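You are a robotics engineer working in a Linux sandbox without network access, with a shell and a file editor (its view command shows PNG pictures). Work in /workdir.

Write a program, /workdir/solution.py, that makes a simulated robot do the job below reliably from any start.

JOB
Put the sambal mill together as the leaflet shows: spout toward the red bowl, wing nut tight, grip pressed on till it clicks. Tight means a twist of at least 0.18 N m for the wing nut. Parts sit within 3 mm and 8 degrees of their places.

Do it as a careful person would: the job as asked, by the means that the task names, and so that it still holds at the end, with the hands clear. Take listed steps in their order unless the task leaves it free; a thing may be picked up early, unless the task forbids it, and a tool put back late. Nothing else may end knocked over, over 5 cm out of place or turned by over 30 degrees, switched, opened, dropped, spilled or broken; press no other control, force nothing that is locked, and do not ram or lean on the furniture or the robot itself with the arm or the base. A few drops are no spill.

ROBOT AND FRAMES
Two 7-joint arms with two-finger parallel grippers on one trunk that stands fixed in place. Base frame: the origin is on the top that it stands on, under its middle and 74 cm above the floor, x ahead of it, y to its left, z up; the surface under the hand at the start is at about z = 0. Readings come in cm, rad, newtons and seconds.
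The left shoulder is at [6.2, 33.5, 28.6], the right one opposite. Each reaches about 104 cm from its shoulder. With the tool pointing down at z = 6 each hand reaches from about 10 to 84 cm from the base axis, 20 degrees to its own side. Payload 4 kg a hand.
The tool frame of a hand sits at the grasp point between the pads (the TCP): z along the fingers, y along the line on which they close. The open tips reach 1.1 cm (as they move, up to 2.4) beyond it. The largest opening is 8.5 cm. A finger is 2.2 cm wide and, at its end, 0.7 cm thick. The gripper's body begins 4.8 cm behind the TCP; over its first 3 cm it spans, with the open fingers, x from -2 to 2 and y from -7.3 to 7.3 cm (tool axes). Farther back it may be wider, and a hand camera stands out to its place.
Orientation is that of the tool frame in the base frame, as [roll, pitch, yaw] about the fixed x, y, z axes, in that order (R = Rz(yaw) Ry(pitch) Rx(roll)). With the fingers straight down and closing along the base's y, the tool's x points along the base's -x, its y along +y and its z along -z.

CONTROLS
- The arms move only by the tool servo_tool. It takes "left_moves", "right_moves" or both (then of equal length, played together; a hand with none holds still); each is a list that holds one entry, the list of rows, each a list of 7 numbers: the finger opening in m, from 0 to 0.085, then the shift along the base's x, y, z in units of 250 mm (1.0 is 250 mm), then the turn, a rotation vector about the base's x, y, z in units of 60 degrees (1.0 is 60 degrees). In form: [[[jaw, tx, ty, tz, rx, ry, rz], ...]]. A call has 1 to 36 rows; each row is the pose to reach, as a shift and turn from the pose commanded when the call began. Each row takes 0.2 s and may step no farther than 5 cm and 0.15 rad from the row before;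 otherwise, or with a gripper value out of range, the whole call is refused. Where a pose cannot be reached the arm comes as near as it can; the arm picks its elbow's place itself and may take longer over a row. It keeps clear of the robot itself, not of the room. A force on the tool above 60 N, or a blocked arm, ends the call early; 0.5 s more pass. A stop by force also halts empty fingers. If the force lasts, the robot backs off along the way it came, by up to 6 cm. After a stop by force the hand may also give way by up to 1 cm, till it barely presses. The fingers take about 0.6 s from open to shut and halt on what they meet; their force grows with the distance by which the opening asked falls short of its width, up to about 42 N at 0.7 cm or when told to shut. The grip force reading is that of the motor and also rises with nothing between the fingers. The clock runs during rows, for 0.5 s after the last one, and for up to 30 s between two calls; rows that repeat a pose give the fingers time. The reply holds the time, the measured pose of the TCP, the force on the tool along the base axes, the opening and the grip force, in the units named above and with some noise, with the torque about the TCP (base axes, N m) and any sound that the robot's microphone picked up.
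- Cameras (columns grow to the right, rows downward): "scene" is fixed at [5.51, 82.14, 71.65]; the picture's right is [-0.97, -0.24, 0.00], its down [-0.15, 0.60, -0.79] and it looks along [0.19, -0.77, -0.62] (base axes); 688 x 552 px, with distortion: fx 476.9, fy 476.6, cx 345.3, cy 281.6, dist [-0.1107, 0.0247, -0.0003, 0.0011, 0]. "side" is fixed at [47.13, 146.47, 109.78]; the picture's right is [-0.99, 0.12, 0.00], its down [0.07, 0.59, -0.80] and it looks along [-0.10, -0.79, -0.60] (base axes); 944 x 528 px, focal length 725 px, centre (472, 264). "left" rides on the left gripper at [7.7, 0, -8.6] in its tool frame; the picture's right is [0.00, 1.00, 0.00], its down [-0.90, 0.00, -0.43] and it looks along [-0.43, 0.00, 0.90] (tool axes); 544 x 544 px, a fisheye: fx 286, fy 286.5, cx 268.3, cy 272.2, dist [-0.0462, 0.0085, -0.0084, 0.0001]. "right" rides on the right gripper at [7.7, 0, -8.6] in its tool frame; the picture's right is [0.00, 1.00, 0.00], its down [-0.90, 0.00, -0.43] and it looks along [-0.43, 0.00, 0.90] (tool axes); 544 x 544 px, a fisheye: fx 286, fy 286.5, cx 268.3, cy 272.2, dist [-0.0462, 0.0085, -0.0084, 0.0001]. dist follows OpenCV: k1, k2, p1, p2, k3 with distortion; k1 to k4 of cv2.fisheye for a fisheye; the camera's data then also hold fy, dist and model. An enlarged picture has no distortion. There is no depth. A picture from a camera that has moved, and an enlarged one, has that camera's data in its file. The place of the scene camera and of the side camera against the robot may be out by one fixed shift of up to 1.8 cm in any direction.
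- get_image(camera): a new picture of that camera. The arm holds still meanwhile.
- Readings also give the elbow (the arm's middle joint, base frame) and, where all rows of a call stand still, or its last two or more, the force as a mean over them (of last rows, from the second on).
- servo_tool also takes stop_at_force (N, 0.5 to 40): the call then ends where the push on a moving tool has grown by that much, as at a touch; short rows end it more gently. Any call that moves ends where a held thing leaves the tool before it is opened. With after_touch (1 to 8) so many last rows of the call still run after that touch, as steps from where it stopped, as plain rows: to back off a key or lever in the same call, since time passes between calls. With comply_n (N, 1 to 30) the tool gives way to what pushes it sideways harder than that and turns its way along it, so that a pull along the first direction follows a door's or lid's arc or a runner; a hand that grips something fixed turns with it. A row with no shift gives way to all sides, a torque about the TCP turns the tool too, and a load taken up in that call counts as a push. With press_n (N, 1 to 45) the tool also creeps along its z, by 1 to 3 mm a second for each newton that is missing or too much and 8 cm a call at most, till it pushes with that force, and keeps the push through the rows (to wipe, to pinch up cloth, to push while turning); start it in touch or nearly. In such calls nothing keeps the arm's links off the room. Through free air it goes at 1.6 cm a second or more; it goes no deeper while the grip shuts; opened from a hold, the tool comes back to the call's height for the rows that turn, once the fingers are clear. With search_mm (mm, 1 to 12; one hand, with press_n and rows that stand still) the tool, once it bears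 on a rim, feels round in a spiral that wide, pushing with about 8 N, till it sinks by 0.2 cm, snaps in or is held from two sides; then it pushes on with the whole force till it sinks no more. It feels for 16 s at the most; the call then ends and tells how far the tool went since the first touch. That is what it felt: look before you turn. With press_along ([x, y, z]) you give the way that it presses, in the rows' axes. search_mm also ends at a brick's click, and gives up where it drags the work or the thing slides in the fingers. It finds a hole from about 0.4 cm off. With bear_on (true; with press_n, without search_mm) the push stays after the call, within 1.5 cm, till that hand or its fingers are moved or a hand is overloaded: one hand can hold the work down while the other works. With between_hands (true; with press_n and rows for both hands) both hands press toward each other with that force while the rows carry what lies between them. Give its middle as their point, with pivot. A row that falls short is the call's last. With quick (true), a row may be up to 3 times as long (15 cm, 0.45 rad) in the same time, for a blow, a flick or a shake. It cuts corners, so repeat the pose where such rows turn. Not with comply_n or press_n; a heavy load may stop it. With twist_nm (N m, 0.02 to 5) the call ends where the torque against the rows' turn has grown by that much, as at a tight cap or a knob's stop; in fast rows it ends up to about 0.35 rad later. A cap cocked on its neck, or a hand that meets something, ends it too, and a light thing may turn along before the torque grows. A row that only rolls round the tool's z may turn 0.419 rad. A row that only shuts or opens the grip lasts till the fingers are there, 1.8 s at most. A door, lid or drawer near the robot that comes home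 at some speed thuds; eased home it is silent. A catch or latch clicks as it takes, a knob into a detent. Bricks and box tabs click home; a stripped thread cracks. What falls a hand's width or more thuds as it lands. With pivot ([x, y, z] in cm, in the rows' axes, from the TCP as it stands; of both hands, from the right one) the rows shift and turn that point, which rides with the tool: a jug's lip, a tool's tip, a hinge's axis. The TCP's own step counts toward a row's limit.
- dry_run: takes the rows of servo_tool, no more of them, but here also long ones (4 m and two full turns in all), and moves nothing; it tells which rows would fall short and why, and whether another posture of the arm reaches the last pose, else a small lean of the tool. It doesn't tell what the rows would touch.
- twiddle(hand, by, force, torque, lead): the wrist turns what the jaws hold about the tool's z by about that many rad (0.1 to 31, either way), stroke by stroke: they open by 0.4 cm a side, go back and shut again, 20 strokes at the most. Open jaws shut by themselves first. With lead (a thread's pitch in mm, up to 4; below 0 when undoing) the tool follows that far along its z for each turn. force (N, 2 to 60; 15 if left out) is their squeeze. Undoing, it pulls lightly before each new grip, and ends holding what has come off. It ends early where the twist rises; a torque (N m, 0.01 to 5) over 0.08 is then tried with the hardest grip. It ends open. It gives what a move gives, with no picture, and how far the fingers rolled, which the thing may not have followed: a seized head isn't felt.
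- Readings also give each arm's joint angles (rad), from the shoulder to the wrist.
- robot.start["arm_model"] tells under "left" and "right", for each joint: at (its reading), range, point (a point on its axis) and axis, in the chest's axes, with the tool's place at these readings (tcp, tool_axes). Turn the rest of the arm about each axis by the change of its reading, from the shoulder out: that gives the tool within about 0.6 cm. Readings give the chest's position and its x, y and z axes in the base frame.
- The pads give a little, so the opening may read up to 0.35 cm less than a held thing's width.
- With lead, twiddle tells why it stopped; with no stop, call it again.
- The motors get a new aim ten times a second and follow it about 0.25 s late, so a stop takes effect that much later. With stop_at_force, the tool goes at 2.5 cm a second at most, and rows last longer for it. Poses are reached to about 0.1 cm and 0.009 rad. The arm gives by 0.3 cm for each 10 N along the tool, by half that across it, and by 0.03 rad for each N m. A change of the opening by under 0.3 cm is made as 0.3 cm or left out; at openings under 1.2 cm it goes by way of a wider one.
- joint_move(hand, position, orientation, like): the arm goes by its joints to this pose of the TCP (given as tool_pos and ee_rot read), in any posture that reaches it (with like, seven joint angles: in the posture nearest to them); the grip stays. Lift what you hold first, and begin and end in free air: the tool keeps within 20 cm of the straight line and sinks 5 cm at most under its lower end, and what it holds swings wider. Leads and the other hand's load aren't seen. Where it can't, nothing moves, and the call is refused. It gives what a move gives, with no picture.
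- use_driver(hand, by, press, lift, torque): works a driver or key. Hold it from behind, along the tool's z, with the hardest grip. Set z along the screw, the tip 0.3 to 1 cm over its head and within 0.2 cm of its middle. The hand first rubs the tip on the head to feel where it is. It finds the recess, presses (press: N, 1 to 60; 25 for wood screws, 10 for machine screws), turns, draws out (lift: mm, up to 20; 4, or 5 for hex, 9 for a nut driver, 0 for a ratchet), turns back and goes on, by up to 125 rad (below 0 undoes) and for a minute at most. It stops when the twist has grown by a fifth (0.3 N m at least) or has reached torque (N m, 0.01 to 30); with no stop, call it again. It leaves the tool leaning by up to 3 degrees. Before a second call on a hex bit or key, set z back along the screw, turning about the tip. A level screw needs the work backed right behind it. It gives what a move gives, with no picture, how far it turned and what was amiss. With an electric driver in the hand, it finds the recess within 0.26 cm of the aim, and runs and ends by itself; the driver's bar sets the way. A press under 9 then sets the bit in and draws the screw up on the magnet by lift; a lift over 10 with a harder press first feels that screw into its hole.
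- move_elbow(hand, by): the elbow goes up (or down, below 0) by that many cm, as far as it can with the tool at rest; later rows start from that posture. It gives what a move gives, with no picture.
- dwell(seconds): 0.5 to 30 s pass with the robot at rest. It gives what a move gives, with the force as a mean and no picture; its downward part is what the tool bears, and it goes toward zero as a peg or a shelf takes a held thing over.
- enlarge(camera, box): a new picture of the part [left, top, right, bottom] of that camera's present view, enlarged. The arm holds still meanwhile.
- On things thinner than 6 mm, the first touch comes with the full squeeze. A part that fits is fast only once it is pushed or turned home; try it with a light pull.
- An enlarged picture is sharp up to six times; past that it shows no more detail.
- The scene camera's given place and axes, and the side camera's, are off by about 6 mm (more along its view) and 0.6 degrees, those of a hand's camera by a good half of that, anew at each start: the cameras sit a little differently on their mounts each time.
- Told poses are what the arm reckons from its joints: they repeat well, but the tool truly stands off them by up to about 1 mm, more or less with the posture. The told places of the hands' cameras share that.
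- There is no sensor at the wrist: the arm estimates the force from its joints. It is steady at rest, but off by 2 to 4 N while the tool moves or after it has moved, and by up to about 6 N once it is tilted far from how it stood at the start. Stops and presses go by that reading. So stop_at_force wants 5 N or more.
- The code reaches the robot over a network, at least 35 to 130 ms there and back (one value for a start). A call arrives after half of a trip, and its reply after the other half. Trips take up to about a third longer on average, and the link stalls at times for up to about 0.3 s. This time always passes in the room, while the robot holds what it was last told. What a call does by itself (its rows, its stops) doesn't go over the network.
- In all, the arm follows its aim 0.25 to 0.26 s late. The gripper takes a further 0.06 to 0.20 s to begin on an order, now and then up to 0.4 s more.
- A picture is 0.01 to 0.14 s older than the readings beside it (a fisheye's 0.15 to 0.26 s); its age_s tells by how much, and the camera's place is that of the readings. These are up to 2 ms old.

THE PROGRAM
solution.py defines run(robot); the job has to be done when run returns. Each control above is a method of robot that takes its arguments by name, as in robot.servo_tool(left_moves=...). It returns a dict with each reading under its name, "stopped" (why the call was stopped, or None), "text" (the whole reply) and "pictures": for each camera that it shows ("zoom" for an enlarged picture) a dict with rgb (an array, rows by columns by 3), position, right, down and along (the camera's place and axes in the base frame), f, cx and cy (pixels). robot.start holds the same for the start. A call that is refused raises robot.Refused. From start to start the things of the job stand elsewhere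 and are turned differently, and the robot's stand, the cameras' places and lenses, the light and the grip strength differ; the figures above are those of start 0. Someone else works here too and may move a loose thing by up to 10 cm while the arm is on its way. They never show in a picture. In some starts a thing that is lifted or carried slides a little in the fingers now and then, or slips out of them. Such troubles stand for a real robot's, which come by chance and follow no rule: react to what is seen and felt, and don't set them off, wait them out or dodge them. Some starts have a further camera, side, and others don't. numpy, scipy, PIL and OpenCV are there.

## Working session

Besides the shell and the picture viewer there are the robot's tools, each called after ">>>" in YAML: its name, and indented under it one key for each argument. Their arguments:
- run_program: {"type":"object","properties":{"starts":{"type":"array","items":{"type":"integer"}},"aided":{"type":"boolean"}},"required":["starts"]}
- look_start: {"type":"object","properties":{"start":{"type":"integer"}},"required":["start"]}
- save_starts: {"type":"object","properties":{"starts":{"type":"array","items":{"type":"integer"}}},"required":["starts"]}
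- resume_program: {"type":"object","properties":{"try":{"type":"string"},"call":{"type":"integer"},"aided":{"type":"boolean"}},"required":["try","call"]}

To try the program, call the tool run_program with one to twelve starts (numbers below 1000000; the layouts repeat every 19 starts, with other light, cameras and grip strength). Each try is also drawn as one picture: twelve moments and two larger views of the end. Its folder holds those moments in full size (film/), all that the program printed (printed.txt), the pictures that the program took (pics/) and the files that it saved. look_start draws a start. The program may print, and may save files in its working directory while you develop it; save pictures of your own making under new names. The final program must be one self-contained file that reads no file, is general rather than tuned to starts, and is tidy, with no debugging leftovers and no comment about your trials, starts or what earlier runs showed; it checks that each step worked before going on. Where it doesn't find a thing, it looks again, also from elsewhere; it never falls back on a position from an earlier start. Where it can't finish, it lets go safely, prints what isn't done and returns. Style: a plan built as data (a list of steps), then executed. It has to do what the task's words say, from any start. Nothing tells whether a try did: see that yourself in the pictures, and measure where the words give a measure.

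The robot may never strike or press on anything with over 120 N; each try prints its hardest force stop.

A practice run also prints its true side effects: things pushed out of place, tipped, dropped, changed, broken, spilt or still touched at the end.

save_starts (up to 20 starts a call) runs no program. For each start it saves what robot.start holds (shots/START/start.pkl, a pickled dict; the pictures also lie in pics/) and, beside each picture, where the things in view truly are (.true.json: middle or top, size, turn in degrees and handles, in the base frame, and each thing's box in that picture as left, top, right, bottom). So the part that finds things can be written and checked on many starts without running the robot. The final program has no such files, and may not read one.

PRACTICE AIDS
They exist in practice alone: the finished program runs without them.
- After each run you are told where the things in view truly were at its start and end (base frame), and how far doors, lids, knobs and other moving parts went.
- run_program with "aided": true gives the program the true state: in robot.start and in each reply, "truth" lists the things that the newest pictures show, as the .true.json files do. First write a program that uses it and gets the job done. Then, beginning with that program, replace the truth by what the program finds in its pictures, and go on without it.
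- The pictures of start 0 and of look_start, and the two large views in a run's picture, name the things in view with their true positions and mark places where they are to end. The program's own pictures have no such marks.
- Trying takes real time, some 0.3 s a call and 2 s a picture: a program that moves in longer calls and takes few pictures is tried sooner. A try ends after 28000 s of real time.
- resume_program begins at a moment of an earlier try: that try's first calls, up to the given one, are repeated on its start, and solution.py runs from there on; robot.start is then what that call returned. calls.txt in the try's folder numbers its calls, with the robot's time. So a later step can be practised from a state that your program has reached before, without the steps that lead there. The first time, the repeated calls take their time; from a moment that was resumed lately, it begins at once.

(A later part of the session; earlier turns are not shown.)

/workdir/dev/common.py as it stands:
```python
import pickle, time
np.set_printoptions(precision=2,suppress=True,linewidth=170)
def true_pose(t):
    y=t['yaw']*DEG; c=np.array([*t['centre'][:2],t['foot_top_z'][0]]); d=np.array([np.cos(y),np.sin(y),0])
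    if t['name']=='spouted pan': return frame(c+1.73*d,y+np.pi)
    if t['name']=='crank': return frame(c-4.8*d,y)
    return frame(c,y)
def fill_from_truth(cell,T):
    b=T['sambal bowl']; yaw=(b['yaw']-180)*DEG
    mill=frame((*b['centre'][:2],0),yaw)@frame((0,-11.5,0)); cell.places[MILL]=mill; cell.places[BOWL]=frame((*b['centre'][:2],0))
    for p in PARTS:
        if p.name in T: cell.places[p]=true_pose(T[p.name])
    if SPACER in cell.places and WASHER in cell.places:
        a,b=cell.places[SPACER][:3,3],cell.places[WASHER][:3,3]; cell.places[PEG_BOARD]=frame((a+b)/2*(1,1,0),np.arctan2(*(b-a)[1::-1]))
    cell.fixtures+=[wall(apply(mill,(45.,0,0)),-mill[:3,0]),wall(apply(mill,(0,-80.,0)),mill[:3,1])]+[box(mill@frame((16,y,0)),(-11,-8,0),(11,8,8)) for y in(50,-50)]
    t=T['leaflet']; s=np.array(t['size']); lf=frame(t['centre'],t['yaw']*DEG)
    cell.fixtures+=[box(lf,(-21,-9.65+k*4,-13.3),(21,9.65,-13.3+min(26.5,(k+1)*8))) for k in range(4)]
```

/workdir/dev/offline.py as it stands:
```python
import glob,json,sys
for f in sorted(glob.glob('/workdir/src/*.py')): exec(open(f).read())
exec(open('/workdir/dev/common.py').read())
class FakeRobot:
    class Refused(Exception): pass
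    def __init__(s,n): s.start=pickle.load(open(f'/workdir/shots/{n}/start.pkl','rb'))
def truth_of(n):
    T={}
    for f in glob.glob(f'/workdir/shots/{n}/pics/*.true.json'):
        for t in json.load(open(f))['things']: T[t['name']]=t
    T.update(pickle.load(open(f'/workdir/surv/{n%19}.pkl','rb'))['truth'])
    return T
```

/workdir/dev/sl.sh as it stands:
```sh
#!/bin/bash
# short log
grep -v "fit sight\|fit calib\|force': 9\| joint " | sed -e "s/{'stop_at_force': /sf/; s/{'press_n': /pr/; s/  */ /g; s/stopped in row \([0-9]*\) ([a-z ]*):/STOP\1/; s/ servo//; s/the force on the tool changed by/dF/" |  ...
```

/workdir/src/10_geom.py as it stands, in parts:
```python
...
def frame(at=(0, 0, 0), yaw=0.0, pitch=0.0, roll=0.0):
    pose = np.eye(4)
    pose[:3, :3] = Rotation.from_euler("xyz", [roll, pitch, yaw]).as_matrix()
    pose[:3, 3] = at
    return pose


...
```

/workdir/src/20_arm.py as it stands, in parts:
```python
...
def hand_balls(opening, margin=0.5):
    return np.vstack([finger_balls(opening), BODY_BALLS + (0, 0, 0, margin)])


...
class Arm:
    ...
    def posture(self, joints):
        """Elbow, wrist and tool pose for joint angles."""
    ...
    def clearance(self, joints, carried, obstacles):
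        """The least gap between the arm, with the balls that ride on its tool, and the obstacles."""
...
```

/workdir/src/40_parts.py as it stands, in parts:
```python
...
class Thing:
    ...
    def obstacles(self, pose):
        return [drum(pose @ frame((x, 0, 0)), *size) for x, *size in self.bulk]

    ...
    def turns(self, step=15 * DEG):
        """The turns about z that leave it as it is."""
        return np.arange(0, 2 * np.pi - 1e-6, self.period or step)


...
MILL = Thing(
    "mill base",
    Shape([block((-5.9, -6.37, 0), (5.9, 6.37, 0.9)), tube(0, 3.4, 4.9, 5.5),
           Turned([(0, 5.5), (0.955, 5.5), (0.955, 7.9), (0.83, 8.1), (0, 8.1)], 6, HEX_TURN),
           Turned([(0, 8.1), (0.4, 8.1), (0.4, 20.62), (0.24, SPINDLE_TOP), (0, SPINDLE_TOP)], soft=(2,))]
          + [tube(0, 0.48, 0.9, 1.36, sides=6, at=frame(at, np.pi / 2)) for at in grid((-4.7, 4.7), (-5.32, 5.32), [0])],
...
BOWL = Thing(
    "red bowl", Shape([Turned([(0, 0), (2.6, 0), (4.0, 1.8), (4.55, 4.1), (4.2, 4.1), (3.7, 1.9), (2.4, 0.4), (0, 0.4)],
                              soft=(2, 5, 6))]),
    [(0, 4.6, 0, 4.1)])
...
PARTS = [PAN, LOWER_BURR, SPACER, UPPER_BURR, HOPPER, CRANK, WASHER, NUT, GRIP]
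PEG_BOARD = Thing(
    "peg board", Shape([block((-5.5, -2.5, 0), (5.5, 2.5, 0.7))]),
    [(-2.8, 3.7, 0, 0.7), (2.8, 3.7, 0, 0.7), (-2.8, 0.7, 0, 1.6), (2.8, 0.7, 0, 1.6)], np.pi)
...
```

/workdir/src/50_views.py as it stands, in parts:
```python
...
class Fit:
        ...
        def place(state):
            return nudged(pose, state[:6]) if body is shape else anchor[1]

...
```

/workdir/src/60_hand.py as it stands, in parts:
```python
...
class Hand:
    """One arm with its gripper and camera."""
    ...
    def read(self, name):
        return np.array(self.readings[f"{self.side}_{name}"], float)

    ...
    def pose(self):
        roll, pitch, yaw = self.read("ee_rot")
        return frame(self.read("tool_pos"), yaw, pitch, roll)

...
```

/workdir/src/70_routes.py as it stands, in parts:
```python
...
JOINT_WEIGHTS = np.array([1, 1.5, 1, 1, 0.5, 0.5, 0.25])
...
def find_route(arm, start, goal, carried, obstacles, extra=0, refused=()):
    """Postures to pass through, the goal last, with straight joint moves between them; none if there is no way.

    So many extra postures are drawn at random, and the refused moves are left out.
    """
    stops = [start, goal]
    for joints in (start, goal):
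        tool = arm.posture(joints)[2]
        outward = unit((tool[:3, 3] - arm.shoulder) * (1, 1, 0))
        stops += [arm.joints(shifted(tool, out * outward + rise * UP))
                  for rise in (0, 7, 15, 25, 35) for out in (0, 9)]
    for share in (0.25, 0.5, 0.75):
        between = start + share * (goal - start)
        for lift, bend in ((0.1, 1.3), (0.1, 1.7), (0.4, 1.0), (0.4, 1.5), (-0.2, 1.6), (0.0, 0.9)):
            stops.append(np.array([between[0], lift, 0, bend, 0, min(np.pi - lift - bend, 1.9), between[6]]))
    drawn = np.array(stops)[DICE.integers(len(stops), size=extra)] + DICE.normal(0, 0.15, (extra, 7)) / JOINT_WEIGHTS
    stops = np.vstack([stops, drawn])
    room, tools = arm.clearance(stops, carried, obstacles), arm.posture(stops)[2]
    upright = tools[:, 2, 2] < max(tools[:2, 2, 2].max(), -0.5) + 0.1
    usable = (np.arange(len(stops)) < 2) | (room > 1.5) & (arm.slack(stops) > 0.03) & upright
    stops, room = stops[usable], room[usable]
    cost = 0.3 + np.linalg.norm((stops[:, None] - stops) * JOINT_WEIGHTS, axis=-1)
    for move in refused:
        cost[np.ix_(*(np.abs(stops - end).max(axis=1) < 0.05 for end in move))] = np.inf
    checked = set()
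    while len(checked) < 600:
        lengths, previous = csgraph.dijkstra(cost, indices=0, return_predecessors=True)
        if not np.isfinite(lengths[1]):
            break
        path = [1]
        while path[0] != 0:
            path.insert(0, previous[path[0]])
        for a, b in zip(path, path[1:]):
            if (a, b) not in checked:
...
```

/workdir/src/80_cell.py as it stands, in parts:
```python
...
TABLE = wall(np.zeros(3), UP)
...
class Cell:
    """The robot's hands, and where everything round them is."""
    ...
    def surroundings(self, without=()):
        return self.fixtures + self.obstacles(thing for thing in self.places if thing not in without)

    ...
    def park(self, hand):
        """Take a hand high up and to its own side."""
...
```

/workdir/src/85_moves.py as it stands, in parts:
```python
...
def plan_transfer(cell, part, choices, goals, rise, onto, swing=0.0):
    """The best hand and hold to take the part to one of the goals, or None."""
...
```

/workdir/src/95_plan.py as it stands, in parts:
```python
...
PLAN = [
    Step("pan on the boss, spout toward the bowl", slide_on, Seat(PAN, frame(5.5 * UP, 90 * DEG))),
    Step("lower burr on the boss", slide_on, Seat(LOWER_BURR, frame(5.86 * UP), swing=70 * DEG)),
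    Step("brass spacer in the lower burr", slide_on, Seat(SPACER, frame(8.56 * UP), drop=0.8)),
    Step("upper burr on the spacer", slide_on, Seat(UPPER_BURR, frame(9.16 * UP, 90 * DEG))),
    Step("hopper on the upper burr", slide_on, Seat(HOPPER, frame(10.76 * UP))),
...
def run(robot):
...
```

>>> run_program:
  starts: [0,2,3,7,14]
  aided: true

```text
start 0: the program ran to its end; ended at 815 s after 386 calls; force stops 0; side effects: none; picture: runs/017_start0/film.png
truly, at the start (base frame, cm): spouted pan middle [28.0, 28.4, 1.2], turned -167.0 degrees; lower burr middle [42.3, 17.4, 1.5], turned 106.0 degrees; brass spacer middle [18.4, -2.9, 1.9], turned -57.0 degrees; upper burr middle [34.2, -18.8, 4.7], turned 162.0 degrees; hopper middle [21.0, -29.3, 2.9], turned -156.0 degrees; crank middle [41.8, -24.9, 1.5], turned 89.0 degrees; nylon washer middle [21.5, -7.6, 2.1], turned -57.0 degrees; wing nut middle [17.8, 45.2, 1.0], turned -128.0 degrees; crank grip middle [16.9, 13.8, 2.9], turned 19.0 degrees; sambal bowl middle [29.0, 14.5, 2.1], turned 180.0 degrees; leaflet middle [59.7, 3.7, 13.3], turned -97.0 degrees
truly, at the end (base frame, cm): spouted pan middle [28.9, 4.9, 6.7], turned -90.0 degrees; lower burr middle [29.0, 3.0, 7.4], turned -151.0 degrees; brass spacer middle [29.0, 2.9, 8.9], turned 37.0 degrees; upper burr middle [29.0, 3.0, 13.9], turned 88.0 degrees; hopper middle [29.0, 3.1, 13.7], turned -1.0 degrees; crank middle [28.9, -2.1, 18.2], turned -92.0 degrees; nylon washer middle [29.0, 3.0, 19.1], turned -59.0 degrees; wing nut middle [29.0, 3.0, 20.9], turned 4.0 degrees; crank grip middle [16.9, 13.8, 2.9], turned 19.0 degrees; sealed chilli tub middle [45.0, -47.0, 4.0], turned -90.0 degrees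; sealed shallot tub middle [45.0, 53.0, 4.0], turned -90.0 degrees
The mill is assembled.

start 2: the program crashed; ended at 0 s after 0 calls; force stops 0; side effects: none; picture: runs/017_start2/film.png
truly, at the start (base frame, cm): spouted pan middle [43.2, 16.2, 1.2], turned -91.0 degrees; lower burr middle [34.8, 39.8, 1.5], turned -105.0 degrees; brass spacer middle [25.7, -13.8, 1.9], turned -104.0 degrees; upper burr middle [11.3, -24.7, 4.7], turned 89.0 degrees; hopper middle [43.0, -21.7, 2.9], turned 170.0 degrees; crank middle [11.2, 8.6, 1.5], turned -99.0 degrees; nylon washer middle [24.4, -19.2, 2.1], turned -104.0 degrees; wing nut middle [23.3, 25.7, 1.0], turned -118.0 degrees; crank grip middle [19.6, 40.4, 2.9], turned 141.0 degrees; peg board middle [25.1, -16.5, 1.0], turned -104.0 degrees; sambal bowl middle [29.0, 14.5, 2.1], turned 180.0 degrees
truly, at the end (base frame, cm): spouted pan middle [43.2, 16.2, 1.2], turned -91.0 degrees; lower burr middle [34.8, 39.8, 1.5], turned -105.0 degrees; brass spacer middle [25.7, -13.8, 1.9], turned -104.0 degrees; upper burr middle [11.3, -24.7, 4.7], turned 89.0 degrees; hopper middle [43.0, -21.7, 2.9], turned 170.0 degrees; crank middle [11.2, 8.6, 1.5], turned -99.0 degrees; nylon washer middle [24.4, -19.2, 2.1], turned -104.0 degrees; wing nut middle [23.3, 25.7, 1.0], turned -118.0 degrees; crank grip middle [19.6, 40.4, 2.9], turned 141.0 degrees; peg board middle [25.1, -16.5, 1.0], turned -104.0 degrees; sambal bowl middle [29.0, 14.5, 2.1], turned 180.0 degrees
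Traceback (most recent call last):
  File "solution.py", line 1674, in run
    def run(robot): _run(Spy(robot))
                    ~~~~^^^^^^^^^^^^
  File "solution.py", line 1559, in run
    step.action(cell, step.seat)
    ~~~~~~~~~~~^^^^^^^^^^^^^^^^^
  File "solution.py", line 1649, in act
    try: f(c,seat)
         ~^^^^^^^^
  File "solution.py", line 1668, in aided_setup
    fill_from_truth(c,DEV['T'])
    ~~~~~~~~~~~~~~~^^^^^^^^^^^^
  File "solution.py", line 1585, in fill_from_truth
    t=T['leaflet']; s=np.array(t['size']); lf=frame(t['centre'],t['yaw']*DEG)
      ~^^^^^^^^^^^
KeyError: 'leaflet'

start 3: the program ran to its end; ended at 767 s after 397 calls; force stops 0; side effects: none; picture: runs/017_start3/film.png
truly, at the start (base frame, cm): spouted pan middle [26.7, 25.4, 1.2], turned 157.0 degrees; lower burr middle [29.0, 9.5, 1.5], turned -7.0 degrees; brass spacer middle [3.2, -10.7, 1.9], turned -79.0 degrees; upper burr middle [-5.5, -25.7, 4.7], turned 102.0 degrees; hopper middle [24.9, -22.4, 2.9], turned 25.0 degrees; crank middle [37.3, -37.4, 1.5], turned 50.0 degrees; nylon washer middle [4.2, -16.2, 2.1], turned -79.0 degrees; wing nut middle [9.8, 9.2, 1.0], turned -68.0 degrees; crank grip middle [5.0, 22.9, 2.9], turned 14.0 degrees; leaflet middle [50.7, -7.4, 13.3], turned -87.0 degrees; sambal bowl middle [19.0, 9.5, 2.1], turned 180.0 degrees
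truly, at the end (base frame, cm): spouted pan middle [19.0, 0.0, 6.7], turned -90.0 degrees; lower burr middle [19.1, -2.0, 7.4], turned -150.0 degrees; brass spacer middle [19.0, -2.0, 8.9], turned 180.0 degrees; upper burr middle [19.0, -2.1, 13.9], turned 150.0 degrees; hopper middle [19.0, -2.0, 13.7], turned 74.0 degrees; crank middle [19.0, -7.1, 18.2], turned -90.0 degrees; nylon washer middle [19.0, -2.0, 19.1], turned 1.0 degrees; wing nut middle [19.0, -2.0, 21.1], turned -30.0 degrees; crank grip middle [5.0, 22.9, 2.9], turned 14.0 degrees; sealed shallot tub middle [35.0, 48.0, 4.0], turned -90.0 degrees; sealed chilli tub middle [35.0, -52.0, 4.0], turned -90.0 degrees
lower burr on the boss: the lower burr is not properly in the fingers
hopper on the upper burr: the hopper is no longer where it was
The mill is assembled.

start 7: the program ran to its end; ended at 247 s after 117 calls; force stops 0; side effects: mill burr is still touched; picture: runs/017_start7/film.png
truly, at the start (base frame, cm): spouted pan middle [46.3, 52.7, 1.2], turned 61.0 degrees; lower burr middle [10.3, 48.6, 1.5], turned 164.0 degrees; brass spacer middle [24.1, 9.3, 1.9], turned -115.0 degrees; upper burr middle [7.0, 11.6, 4.7], turned 24.0 degrees; hopper middle [36.2, 8.4, 2.9], turned 176.0 degrees; crank middle [12.8, -7.7, 1.5], turned 163.0 degrees; nylon washer middle [21.8, 4.2, 2.1], turned -115.0 degrees; wing nut middle [34.8, 54.6, 1.0], turned 94.0 degrees; crank grip middle [18.3, 56.5, 2.9], turned 68.0 degrees; sambal bowl middle [29.0, 34.5, 2.1], turned 180.0 degrees; leaflet middle [58.5, 16.6, 13.3], turned -78.0 degrees
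truly, at the end (base frame, cm): spouted pan middle [29.1, 25.0, 6.7], turned -91.0 degrees; lower burr middle [29.2, 23.0, 25.3], turned 31.0 degrees; brass spacer middle [24.1, 9.3, 1.9], turned -115.0 degrees; upper burr middle [7.0, 11.6, 4.7], turned 24.0 degrees; hopper middle [36.2, 8.4, 2.9], turned 176.0 degrees; crank middle [12.8, -7.7, 1.5], turned 163.0 degrees; nylon washer middle [21.8, 4.2, 2.1], turned -115.0 degrees; wing nut middle [34.8, 54.6, 1.0], turned 94.0 degrees; crank grip middle [18.3, 56.5, 2.9], turned 68.0 degrees; sambal bowl middle [29.0, 34.5, 2.1], turned 180.0 degrees; peg board middle [22.9, 6.8, 1.0], turned -115.0 degrees; leaflet middle [58.5, 16.6, 13.3], turned -78.0 degrees
lower burr on the boss: the left hand did not get to its place: stopped in row 5 (left hand): the force on the tool changed by as much as was asked; the commanded pose now lies on the row's line, as far along as the tool got
lower burr on the boss: the lower burr cannot be put there as it is held
lower burr on the boss: the lower burr cannot be put there as it is held
lower burr on the boss: the lower burr cannot be put there as it is held
Not done: lower burr on the boss; brass spacer in the lower burr; upper burr on the spacer; hopper on the upper burr; crank on the upper burr's hexagon; nylon washer on the crank; nut

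start 14: the program ran to its end; ended at 457 s after 161 calls; force stops 0; side effects: none; picture: runs/017_start14/film.png
truly, at the start (base frame, cm): spouted pan middle [33.6, 2.6, 1.2], turned -145.0 degrees; lower burr middle [8.5, 16.4, 1.5], turned 104.0 degrees; brass spacer middle [3.1, -13.1, 1.9], turned -127.0 degrees; upper burr middle [-17.7, -7.7, 4.7], turned 109.0 degrees; hopper middle [19.9, -10.6, 2.9], turned 143.0 degrees; crank middle [-17.3, -24.0, 1.5], turned 159.0 degrees; nylon washer middle [-0.2, -17.6, 2.1], turned -127.0 degrees; wing nut middle [39.5, 30.2, 1.0], turned -99.0 degrees; crank grip middle [41.4, 37.1, 2.9], turned -30.0 degrees; leaflet middle [44.5, -13.1, 13.3], turned -138.0 degrees; sambal bowl middle [23.7, 11.0, 2.1], turned 135.0 degrees
truly, at the end (base frame, cm): spouted pan middle [16.9, 4.2, 6.7], turned -135.0 degrees; lower burr middle [15.6, 2.8, 7.4], turned 110.0 degrees; brass spacer middle [15.6, 2.8, 9.1], turned 128.0 degrees; upper burr middle [-17.7, -7.7, 4.7], turned 109.0 degrees; hopper middle [19.9, -10.6, 2.9], turned 143.0 degrees; crank middle [-17.3, -24.0, 1.5], turned 159.0 degrees; nylon washer middle [-0.2, -17.6, 2.1], turned -127.0 degrees; wing nut middle [39.5, 30.2, 1.0], turned -99.0 degrees; crank grip middle [41.4, 37.1, 2.9], turned -30.0 degrees; leaflet middle [44.5, -13.1, 13.3], turned -138.0 degrees; sambal bowl middle [23.7, 11.0, 2.1], turned 135.0 degrees; peg board middle [1.5, -15.4, 1.0], turned -127.0 degrees
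upper burr on the spacer: the right arm has no free way
upper burr on the spacer: the right arm has no free way
upper burr on the spacer: the right arm has no free way
upper burr on the spacer: the right arm has no free way
Not done: upper burr on the spacer; hopper on the upper burr; crank on the upper burr's hexagon; nylon washer on the crank; nut
```

```bash
cd /workdir/runs; sed -n '/STATE nut/,$p' 017_start0/log.txt | ../../workdir/dev/sl.sh 200 | grep -v "w 5.5\|w 5.4" | head -70 | cut -c1-200
```

```text
STATE nut 343
[344 714s] l sf7.0} [29. 2.94 22.89] z=20.29 F [-0.2 -0.9 1.2] Mz 0.02 w 1.83 STOP15 dF as much as was asked; the commanded pose now lies on the row's line, as far along as the tool got
 nut [29.0, 3.0, 21.3] 164.0 crank [16.2, 20.2] -90.0
[346 722s] l pr4, 'twist_nm': 0.2} [29.01 2.94 22.83] z=20.23 F [ 0.5 -0.7 4.4] Mz 0.11 w 1.83 
clock: 722.2
 nut [29.0, 3.0, 21.2] -16.0 crank [16.2, 20.2] -90.0
[348 724s] l sf5} [29.01 2.94 22.83] z=20.23 F [ 0.7 -1. 1. ] Mz 0.08 w 1.83 STOP3 dF as much as was asked; the commanded pose now lies on the row's line, as far along as the tool got
 nut [29.0, 3.0, 21.2] -16.0 crank [16.2, 20.2] -90.0
[350 725s] l sf7.0} [29.01 2.94 22.83] z=20.23 F [ 0.8 -1. 1.5] Mz 0.08 w 1.83 STOP4 dF as much as was asked; the commanded pose now lies on the row's line, as far along as the tool got
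[353 731s] l [29.01 2.96 22.9 ] z=20.30 F [1.9 3.5 1.7] Mz 0.08 w 1.83 
[354 736s] l pr4, 'twist_nm': 0.2} [29.01 2.96 22.81] z=20.21 F [-0.1 0.5 3.4] Mz -0.04 w 1.83 
 nut [29.0, 3.0, 21.2] 164.0 crank [16.2, 20.2] -90.0
[358 743s] l [28.99 2.96 22.67] z=20.07 F [0.9 1.9 1.5] Mz 0.06 w 1.83 
[359 748s] l pr4, 'twist_nm': 0.2} [29. 2.95 22.59] z=19.99 F [-2.6 0.5 4.8] Mz 0.14 w 1.83 
 nut [29.0, 3.0, 21.1] -16.0 crank [16.2, 20.2] -90.0
[363 754s] l [29. 2.98 22.5 ] z=19.90 F [ 0. 1.2 -0.6] Mz 0.04 w 1.83 
[364 760s] l pr4, 'twist_nm': 0.2} [29.01 2.95 22.43] z=19.83 F [-0.1 0.8 2.7] Mz 0.04 w 1.83 
[367 766s] l [29.03 2.98 22.32] z=19.72 F [3.2 2.1 0.6] Mz 0.01 w 1.83 
[368 773s] l pr4, 'twist_nm': 0.2} [28.95 2.98 22.26] z=19.66 F [-1.6 2.8 3.3] Mz 0.08 w 1.83 
 nut [29.0, 3.0, 21.0] -16.0 crank [16.2, 20.2] -90.0
[372 780s] l [29.02 2.94 22.17] z=19.57 F [0.4 2.6 1. ] Mz 0.05 w 1.83 
[373 786s] l pr4, 'twist_nm': 0.2} [28.98 2.96 22.09] z=19.49 F [-0.1 1.8 5.8] Mz 0.05 w 1.83 
[376 792s] l [29.05 2.96 21.99] z=19.39 F [0.6 2.1 0.1] Mz 0.01 w 1.83 
[377 799s] l pr4, 'twist_nm': 0.2} [28.97 2.94 21.96] z=19.36 F [ 0.4 -0.6 1.9] Mz 0.02 w 1.83 STOP22 the torque grew by the amount asked; the commanded pose is now the measured one
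clock: 799.0
 nut [29.0, 3.0, 20.9] 3.0 crank [16.8, 20.0] -93.0
[379 801s] l dwell [28.97 2.93 21.96] z=19.36 F [-0.2 -0.9 1.7] Mz 0.03 w 1.83 
[380 802s] l [28.97 2.92 21.98] F [-0.9 -1.1 2.5] Mz 0.12 w 2.6 
[381 804s] l [29. 2.96 30.99] F [ 0.2 0.9 -0.9] Mz 0.09 w 2.6 
 TRUTH {'centre': [29.0, 3.0, 20.9], 'yaw': 4.0, 'foot_top_z': [19.8, 21.9]}
STATE 8 381
```

```bash
cd /workdir/runs; echo ---3; sed -n '/== lower burr/,/STATE 2/p' 017_start3/log.txt | grep -v "fit sight" | sed -e "s/  */ /g" | cut -c1-170 | sed -n '8,26p'; grep -h "TRUTH moved" 017_start*/log.txt; echo ---7;  sed -n '/== lower burr/,$p' 017_start7/log.txt | sed -e "s/  */ /g" | cut -c1-170 | sed -n '11,28p'; echo ---14;  sed -n '/== brass/,/STATE/p' 017_start14/log.txt | ../dev/sl.sh 170 | tail -14
```

```text
---3
[72 140s] l servo {'stop_at_force': 9.0} [31.38 12.86 6.97] F [ 0.1 -1.5 0.8] Mz 0.19 w 7.03 
[74 143s] l servo {'stop_at_force': 9.0} [30.27 11.37 4.67] F [ 0.5 -1.5 1. ] Mz 0.05 w 7.03 
[76 145s] l servo {'stop_at_force': 9.0} [29.28 10.03 2.67] F [ 0.1 -1.8 0.9] Mz 0.17 w 7.03 
[78 147s] l servo [29.31 10.05 2.7 ] F [ 0.5 -0.7 0.8] Mz 0.02 w 5.64 
[79 148s] l servo [29.32 10. 4.66] z=1.96 F [ 0.8 -1.5 -4.5] Mz -0.02 w 5.64 
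[80 150s] l servo [29.31 10. 10.35] z=7.65 F [ 0.3 -1.9 0.1] Mz -0.14 w 4.52 stopped in row 4 (left hand): the held thing left the tool; the commanded pose is now the mea
 TROUBLE the lower burr is not properly in the fingers
[81 151s] l servo [29.3 10. 10.39] F [ 0. -1.1 0.1] Mz -0.14 w 5.31 
[82 152s] l servo [32.69 14.57 17.39] F [ 0.4 -2.4 -0.3] Mz -0.19 w 5.31 
[83 154s] r servo [ 34.95 -46.58 42.57] F [-0.1 0.2 -1. ] Mz -0.01 w 4.85 
== lower burr on the boss cpu 18
[86 156s] r joint [ 34.95 -46.58 42.57] F [-0.1 0.2 -1. ] Mz 0.0 w 4.85 
[87 158s] l servo [32.67 14.54 17.37] F [ 0.3 -2.4 -0.4] Mz -0.15 w 7.03 
[88 159s] l joint [32.85 13.23 9.6 ] F [ 0.5 -2. -0.4] Mz -0.07 w 7.03 
[91 163s] l servo {'stop_at_force': 9.0} [31.12 11.99 7.04] F [-0.1 -0.7 0.2] Mz 0.01 w 7.03 
[93 166s] l servo {'stop_at_force': 9.0} [29.48 10.86 4.58] F [-0.3 -1.4 0.6] Mz 0.08 w 7.03 
[95 168s] l servo {'stop_at_force': 9.0} [28.19 9.83 2.73] F [0.6 0. 1.4] Mz 0.09 w 7.03 
[97 170s] l servo [28.19 9.82 2.74] F [ 2. -1.3 1.2] Mz 0.05 w 5.48 
[98 171s] l servo [28.14 9.78 4.73] z=1.99 F [ 1.5 -0.6 -3.7] Mz -0.08 w 5.48 
  TRUTH moved brass spacer [29.0, 3.0, 9.6] -> [29.0, 2.9, 8.9] 37.0
  TRUTH moved brass spacer [15.5, 2.8, 9.7] -> [15.6, 2.8, 9.1] 128.0
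  TRUTH moved brass spacer [19.0, -2.0, 9.7] -> [19.0, -2.0, 9.1] 179.0
  TRUTH moved hopper [24.9, -22.4, 2.9] -> [30.5, -24.8, 2.9] 26.0
---7
[73 166s] l servo {'stop_at_force': 9.0} [10.38 49.34 2.64] F [-0.2 -2.5 -0.2] Mz -0.04 w 7.0 
[74 167s] l servo {'stop_at_force': 9.0} [10.47 49.4 2.73] F [-0.7 -2.8 -0.1] Mz -0.03 w 7.0 
 fit sight lower burr [-0.04 0.05 0. ] [0. 0. 0.] sup 0.83
[76 168s] l servo [10.46 49.37 2.72] F [-0.6 -2.7 0.2] Mz 0.0 w 5.64 
[77 169s] l servo [10.43 49.38 4.67] z=1.95 F [-0.7 -3.6 -5.5] Mz -0.03 w 5.64 
[78 171s] l servo [10.43 49.38 11.8 ] z=9.08 F [-0.4 -2.7 -6.1] Mz -0.11 w 5.64 
[79 177s] l joint [29.2 22.37 33.6 ] z=30.88 F [ 1. 0.7 -4.3] Mz 0.07 w 5.64 
[80 178s] l joint [29.2 22.41 26.56] z=23.84 F [ 0.8 0.1 -3.8] Mz 0.15 w 5.64 
[81 179s] r servo [ 38.02 -33.01 42.61] F [ 0.8 1.3 -1.2] Mz 0.05 w 8.52 
[82 182s] r joint [ 26.25 -23.02 44.24] F [-0.3 0.4 -4.6] Mz 0.28 w 8.52 
[83 187s] r joint [10.89 4.85 28.43] F [ 0.2 0.1 -1.6] Mz 0.07 w 8.52 
 fit fitted lower burr [0.06 0.2 0.07] [ 0.4 -0.4 0. ] sup 0.93 [-0.09 0.12 -0. ] [ 0.15 -0.04 -0.1 ]
 fit fitted lower burr [0.06 0.2 0.07] [ 0.4 -0.4 0. ] sup 0.93 [-0.09 0.12 -0. ] [ 0.15 -0.04 -0.1 ]
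[87 192s] l servo {'stop_at_force': 12.0} [29.14 22.18 24.22] z=21.57 F [ 2.7 0.3 -3.3] Mz 0.4 w 5.64 
[88 192s] l servo {'stop_at_force': 12.0} [29.17 22.2 24.35] z=21.69 F [ 1.6 0.2 -3.2] Mz 0.24 w 5.64 
 fit fitted lower burr [-0.02 0.01 0.07] [-0.1 0.1 0. ] sup 0.89 [-0.07 0.11 -0.01] [ 0.14 -0.01 -0.11]
[91 194s] l servo {'stop_at_force': 12.0} [29.12 22.3 23.69] z=21.11 F [ 1.3 1.4 -2.4] Mz 0.33 w 5.64 
[92 195s] l servo {'stop_at_force': 12.0} [29.19 22.1 23.83] z=21.25 F [ 0.6 0.6 -2. ] Mz 0.25 w 5.64 
---14
[134 279s] l sf7.0} [15.22 2.31 22.86] z=20.98 F [-1.4 -0.4 -1.3] Mz -0.14 w 2.16 STOP4 dF as much as was asked; the commanded pose now lies on the row's line, as far alo
[135 284s] l pr7.0, 'search_mm': 2.5} [15.06 2.08 21.47] z=19.59 F [-0.8 -1.3 1.1] Mz -0.13 w 2.11 STOP2 it sank and bears again, or is held from two sides; the commanded
 clock: 284.5
[136 286s] l sf7.0} [15.06 2.07 21.47] z=19.59 F [-0.4 -1.1 0.8] Mz -0.11 w 2.11 STOP3 dF as much as was asked; the commanded pose now lies on the row's line, as far alon
[137 295s] l pr7.0, 'search_mm': 2.5} [15.08 2.07 13.5 ] z=11.62 F [-0.9 0.2 -0.4] Mz -0.15 w 2.11 
 clock: 294.8
[138 298s] l sf7.0} [15.07 2.03 11.45] z=9.58 F [-1.6 1.5 1.4] Mz -0.27 w 2.11 STOP12 dF as much as was asked; the commanded pose now lies on the row's line, as far along
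 fit fitted brass spacer [ 0.09 0.16 -0.26] [-2.6 2.5 0. ] sup 0.82 [ 0.03 -0.03 -0.11] [ 0.03 0.02 -0.01]
 TRUTH moved brass spacer [15.5, 2.8, 9.7] -> [15.6, 2.8, 9.1] 128.0
[141 301s] l [15.07 2.03 11.45] F [-1.1 0.9 0.2] Mz -0.21 w 3.0 
[142 302s] l [12.3 -3.06 18.29] F [-0.8 1.2 -1.1] Mz -0.18 w 3.0 
 fit leave brass spacer [ 0.1 -0.03 0.11] [-4.4 -7.1 -0. ] sup 0.69
 TRUTH {'centre': [15.6, 2.8, 9.1], 'yaw': 128.0, 'foot_top_z': [8.6, 9.5]}
STATE 3 144
```

```bash
cd /workdir/runs; head -23 011_start0/log.txt | sed -e "s/  */ /g" | cut -c1-80; sed -n '/== lower burr/,$p' 017_start7/log.txt | sed -e "s/  */ /g" | cut -c1-150 | sed -n '29,44p'
```

```text
[0. 0. 0.] 3 err [ 2 -2 3] [-3 -5 -2] [0.1 0.3 1.6]
[0. 0. 0.] 3 err [ 2 -2 3] [-3 -5 -2] [0.1 0.2 1.5]
[ 0. 0. -1.] 0.5 err [-1 0 -3] [-4 -3 -3] [0. 0.3 1.4]
[ 0. 0. -0.5] 0.1 err [0 0 0] [-3 -5 -3] [0. 0.6 1.8]
[ 0. 0. -0.5] 0.1 err [ 2 -1 0] [-3 -5 -3] [-0.5 0.6 2.7]
[0.05 0. 0. ] 3 err [-3 -1 -1] [-3 -5 -3] [-0.5 0.7 2.8]
[0.05 0. 0. ] 3 err [1 4 0] [-3 -5 -3] [-0.4 0.6 2.5]
[0.05 0. 0. ] 3 err [-5 3 -1] [-3 -5 -3] [-0.4 0.6 2.5]
[-0.05 0. 0. ] 3 err [ 0 3 -1] [-3 -5 -3] [-0.4 0.6 2.6]
[-0.05 0. 0. ] 3 err [-3 0 -2] [-3 -5 -3] [-0.2 0.8 2.5]
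[-0.05 0. 0. ] 3 err [ 2 0 -1] [-3 -5 -3] [-0.2 0.8 2.5]
[ 0.05 0. -0.3 ] 0.1 err [-2 2 -2] [-3 -5 -3] [0.4 0.5 2.7]
[ 0.05 0. -0.3 ] 0.1 err [-4 1 0] [-3 -5 -3] [0.3 0.3 1.8]
[-0.05 0. -0.3 ] 0.1 err [ 1 2 -1] [-3 -5 -3] [0.8 0. 2.5]
[-0.05 0. -0.3 ] 0.1 err [4 0 5] [-3 -5 -3] [ 1.1 -0.4 2.5]
[ 0. 0.05 -0.3 ] 0.1 err [ 4 -3 0] [-3 -5 -3] [ 1.1 -0.2 2.6]
[ 0. 0.05 -0.3 ] 0.1 err [ 1 -3 0] [-3 -5 -3] [0.9 0.4 2.2]
[ 0. 0. -4.] 0.5 err [-2 -1 -4] [-4 -3 -3] [0.5 0.9 3.5]
[ 0. 0. -4.] 0.5 err [-3 -4 1] [-3 -5 -3] [ 0.6 -0.1 2.7]
[ 0. 0. -1.] 0.1 err [-1 -4 -1] [-3 -5 -3] [0.1 1.1 2.2]
[0. 0. 1.] 0.5 err [ 0 -6 -1] [-3 -7 -3] [-0.6 0.9 0.4]
[ 0. 0. -0.3] 0.1 err [1 1 3] [-3 -5 -3] [-0.6 1.2 1. ]
[0. 0. 0.] 3 err [ 3 0 -6] [ 0 5 -5] [-1.7 1.6 0.2]
[93 203s] l servo {'stop_at_force': 7.0} [29.18 22.16 16.61] z=14.03 F [ 0.3 0. -3.9] Mz 0.05 w 5.64 
[94 210s] l servo {'stop_at_force': 7.0} [29.14 22.15 10.67] z=8.09 F [ 0.8 -0.1 -2.9] Mz 0.14 w 5.64 stopped in row 33 (left hand): the force on the 
[95 211s] l servo {'press_n': 5.0} [29.3 22.17 10.48] z=7.90 F [-2.1 3. -4.3] Mz 0.08 w 5.64 
[96 213s] l servo {'press_n': 5.0} [29.42 22.25 9.73] z=7.15 F [-2.1 2.1 -4.6] Mz 0.0 w 5.64 
[97 215s] l servo {'stop_at_force': 7.0} [29.44 22.24 9.21] z=6.63 F [-0.9 -0.1 -3.6] Mz -0.01 w 5.64 stopped in row 5 (left hand): the force on the t
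[98 216s] l servo {'press_n': 5.0} [29.65 22.22 9.25] z=6.67 F [ 1.3 -0.2 -0.5] Mz -0.04 w 5.6 
[99 218s] l servo {'press_n': 5.0} [29.87 22.27 9.12] z=6.54 F [ 2.9 -1.9 -0.2] Mz -0.74 w 5.48 
[100 219s] l servo {'press_n': 5.0} [30.17 22.35 9.08] z=6.50 F [ 7.3 -1.9 -1.4] Mz -0.74 w 5.64 
[101 221s] l servo {'press_n': 5.0} [30.71 22.48 8.99] z=6.40 F [14.4 -2.6 -1.6] Mz -0.82 w 5.56 
[102 223s] l servo {'press_n': 5.0} [30.47 22.79 8.83] z=6.24 F [10.6 1.3 -0.5] Mz -0.53 w 5.48 
[103 224s] l servo {'press_n': 5.0} [30.24 23.05 8.81] z=6.23 F [5.5 2.8 1.1] Mz -0.9 w 5.64 
[104 226s] l servo {'press_n': 5.0} [30.57 23.37 8.64] z=6.06 F [10. 4.9 0.8] Mz -0.86 w 5.56 
 fit fitted lower burr [-0.54 -0.25 0.25] [ 0.4 -1.5 0. ] sup 0.60 [ 0.1 0.06 -0.14] [ 0.15 0.02 -0.08]
[107 229s] l servo [30.58 23.4 8.69] z=6.34 F [ 9.4 3.3 -18.6] Mz -0.69 w 5.56 
[108 230s] l servo {'stop_at_force': 12.0} [30.11 22.83 9.15] z=6.83 F [-2.9 0. -3.3] Mz -0.08 w 5.64 stopped in row 5 (left hand): the force on the t
 TROUBLE the left hand did not get to its place: stopped in row 5 (left hand): the force on the tool changed by as much as was asked; the commanded po
```

```bash
cd /workdir; cat >> dev/offline.py <<'EOF'
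import base64,zlib
def load_state(run,k):
    st=pickle.loads(zlib.decompress(base64.b64decode(open(f'/workdir/runs/{run}/state_{k}.txt').read()))); n=int(run.split('start')[1])
    r=FakeRobot(n%19); r.start.update({k:v for k,v in st['start'].items() if k!='pictures'}); c=Cell(r); fill_from_truth(c,truth_of(n%19)); by={t.name:t for t in PARTS+[MILL,BOWL,PEG_BOARD]}
    c.places={by[k]:v for k,v in st['places'].items()}; c.mounted=[by[k] for k in st['mounted']]
    def swing(h,j,tool=None):
        t=h.arm.posture(j)[2]; h.readings.update({f'{h.side}_joint angles':j,f'{h.side}_tool_pos':t[:3,3],f'{h.side}_ee_rot':Rotation.from_matrix(t[:3,:3]).as_euler('xyz')})
    Hand.swing=swing
    return c
EOF
cat > /tmp/t.py <<'EOF'
exec(open('/workdir/dev/offline.py').read())
c=load_state('017_start14',3); s=PLAN[3].seat; p=s.part
print(c.hands[1].arm.limits.T)
for h in c.hands: c.park(h); print(h.side,h.pose[:3,3],h.joints)
goals=np.array([c.places[MILL]@s.place@frame(yaw=a) for a in p.turns()])
tr=plan_transfer(c,p,p.holds,goals,14,c.mounted); h=tr.hand; print(h.side,tr.start,h.arm.posture(tr.start)[:2],h.arm.posture(tr.start)[2][:3,3])
obs=[TABLE]+c.surroundings()+h.other.arm.obstacles(h.other.joints); car=hand_balls(4)
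print([round(float(h.arm.clearance(tr.start,car,[o])),1) for o in obs])
for e in (0,120,300,600):
    t=time.time(); print(e,np.array(find_route(h.arm,h.joints,tr.start,car,obs,e)),time.time()-t)
EOF
python /tmp/t.py
```

```text
[[-3.05 -2.2  -3.05  0.03 -3.05 -2.04 -3.05]
 [ 3.05  2.2   3.05  2.53  3.05  2.04  3.05]]
left [35.   46.53 42.58] [-0.44  0.02  0.    1.46 -0.    1.66  0.  ]
right [ 29.18 -26.78  42.58] [ 0.26 -0.17 -0.    1.63  0.    1.68 -0.  ]
right [ 2.32  0.27  0.    2.03  0.    0.83 -0.42] (array([ -1.78, -24.69,  69.09]), array([-17.7 ,  -7.7 ,  47.96])) [-17.7   -7.7   17.01]
[14.7, 15.0, 13.8, 7.0, 2.0, 5.8, 17.7, 17.7, 17.7, 17.7, 17.7, 17.7, 17.7, 17.7, 17.7, 17.7, 17.7, 17.7, 17.7, 12.3, 8.8, 5.4, 17.7, 17.7, 17.7, 17.7, 17.7, 17.7, 17.7, 17.7, 17.7, 17.7, 17.7, 17.2, 17.7, 17.7, 17.7, 17.7, 17.7, 17.7, 17.7, 17.7, 17.7, 17.7, 17.7, 17.7, 17.7, 17.7, 17.7, 17.7, 17.7, 17.7, 17.7, 17.7]
0 [] 0.8742249011993408
120 [] 9.740264654159546
300 [] 10.758164644241333
600 [] 11.968856573104858
```

```bash
cd /workdir && python - <<'EOF'
def sub(path, old, new):
    s=open(path).read(); assert s.count(old)==1,(path,old,s.count(old)); open(path,'w').write(s.replace(old,new))
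R='src/70_routes.py'
sub(R,'for rise in (0, 7, 15, 25, 35) for out in (0, 9)]','for rise in (0, 7, 15, 25, 35) for out in (0, 9, -10, -20)]')
sub(R,'for share in (0.25, 0.5, 0.75):','for share in (0, 0.25, 0.5, 0.75, 1):')
sub(R,'((0.1, 1.3), (0.1, 1.7), (0.4, 1.0), (0.4, 1.5), (-0.2, 1.6), (0.0, 0.9))','((0.1, 1.3), (0.1, 1.7), (0.4, 1.0), (0.4, 1.5), (-0.15, 1.6), (-0.35, 1.7), (-0.2, 2.1))')
sub(R,'''    cost = 0.3 + np.linalg.norm((stops[:, None] - stops) * JOINT_WEIGHTS, axis=-1)
''','''    cost = 0.3 + np.linalg.norm((stops[:, None] - stops) * JOINT_WEIGHTS, axis=-1) ** (2 if extra else 1)
''')
sub(R,'len(checked) < 600','len(checked) < 200 + 2 * extra')
EOF
python /tmp/t.py | tail -32
```

```text
[[-3.05 -2.2  -3.05  0.03 -3.05 -2.04 -3.05]
 [ 3.05  2.2   3.05  2.53  3.05  2.04  3.05]]
left [35.   46.53 42.58] [-0.44  0.02  0.    1.46 -0.    1.66  0.  ]
right [ 29.18 -26.78  42.58] [ 0.26 -0.17 -0.    1.63  0.    1.68 -0.  ]
right [ 2.32  0.27  0.    2.03  0.    0.83 -0.42] (array([ -1.78, -24.69,  69.09]), array([-17.7 ,  -7.7 ,  47.96])) [-17.7   -7.7   17.01]
[14.7, 15.0, 13.8, 7.0, 2.0, 5.8, 17.7, 17.7, 17.7, 17.7, 17.7, 17.7, 17.7, 17.7, 17.7, 17.7, 17.7, 17.7, 17.7, 12.3, 8.8, 5.4, 17.7, 17.7, 17.7, 17.7, 17.7, 17.7, 17.7, 17.7, 17.7, 17.7, 17.7, 17.2, 17.7, 17.7, 17.7, 17.7, 17.7, 17.7, 17.7, 17.7, 17.7, 17.7, 17.7, 17.7, 17.7, 17.7, 17.7, 17.7, 17.7, 17.7, 17.7, 17.7]
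0 [[ 2.32 -0.33 -0.    2.34  0.    1.13 -0.42]
 [ 2.32  0.27  0.    2.03  0.    0.83 -0.42]] 2.29420804977417
120 [[ 0.78 -0.35  0.    1.7   0.    1.79 -0.11]
 [ 1.29 -0.35  0.    1.7   0.    1.79 -0.21]
 [ 1.81 -0.35  0.    1.7   0.    1.79 -0.32]
 [ 2.32 -0.2   0.    2.1   0.    1.24 -0.42]
 [ 2.32  0.27  0.    2.03  0.    0.83 -0.42]] 1.0797085762023926
300 [[ 0.78 -0.15  0.    1.6   0.    1.69 -0.11]
 [ 1.29 -0.15  0.    1.6   0.    1.69 -0.21]
 [ 1.81 -0.15  0.    1.6   0.    1.69 -0.32]
 [ 2.13 -0.24 -0.02  2.06 -0.18  1.65 -0.38]
 [ 2.32 -0.06 -0.    2.15  0.    1.05 -0.42]
 [ 2.32  0.27  0.    2.03  0.    0.83 -0.42]] 1.5726256370544434
600 [[ 0.68 -0.1   0.03  1.82  0.16  1.6  -0.04]
 [ 1.29 -0.2   0.    2.1   0.    1.24 -0.21]
 [ 1.93 -0.08 -0.14  2.36 -0.39  1.01 -0.76]
 [ 2.32  0.07  0.    2.31  0.    0.77 -0.42]
 [ 2.32  0.27  0.    2.03  0.    0.83 -0.42]] 1.7685985565185547
```

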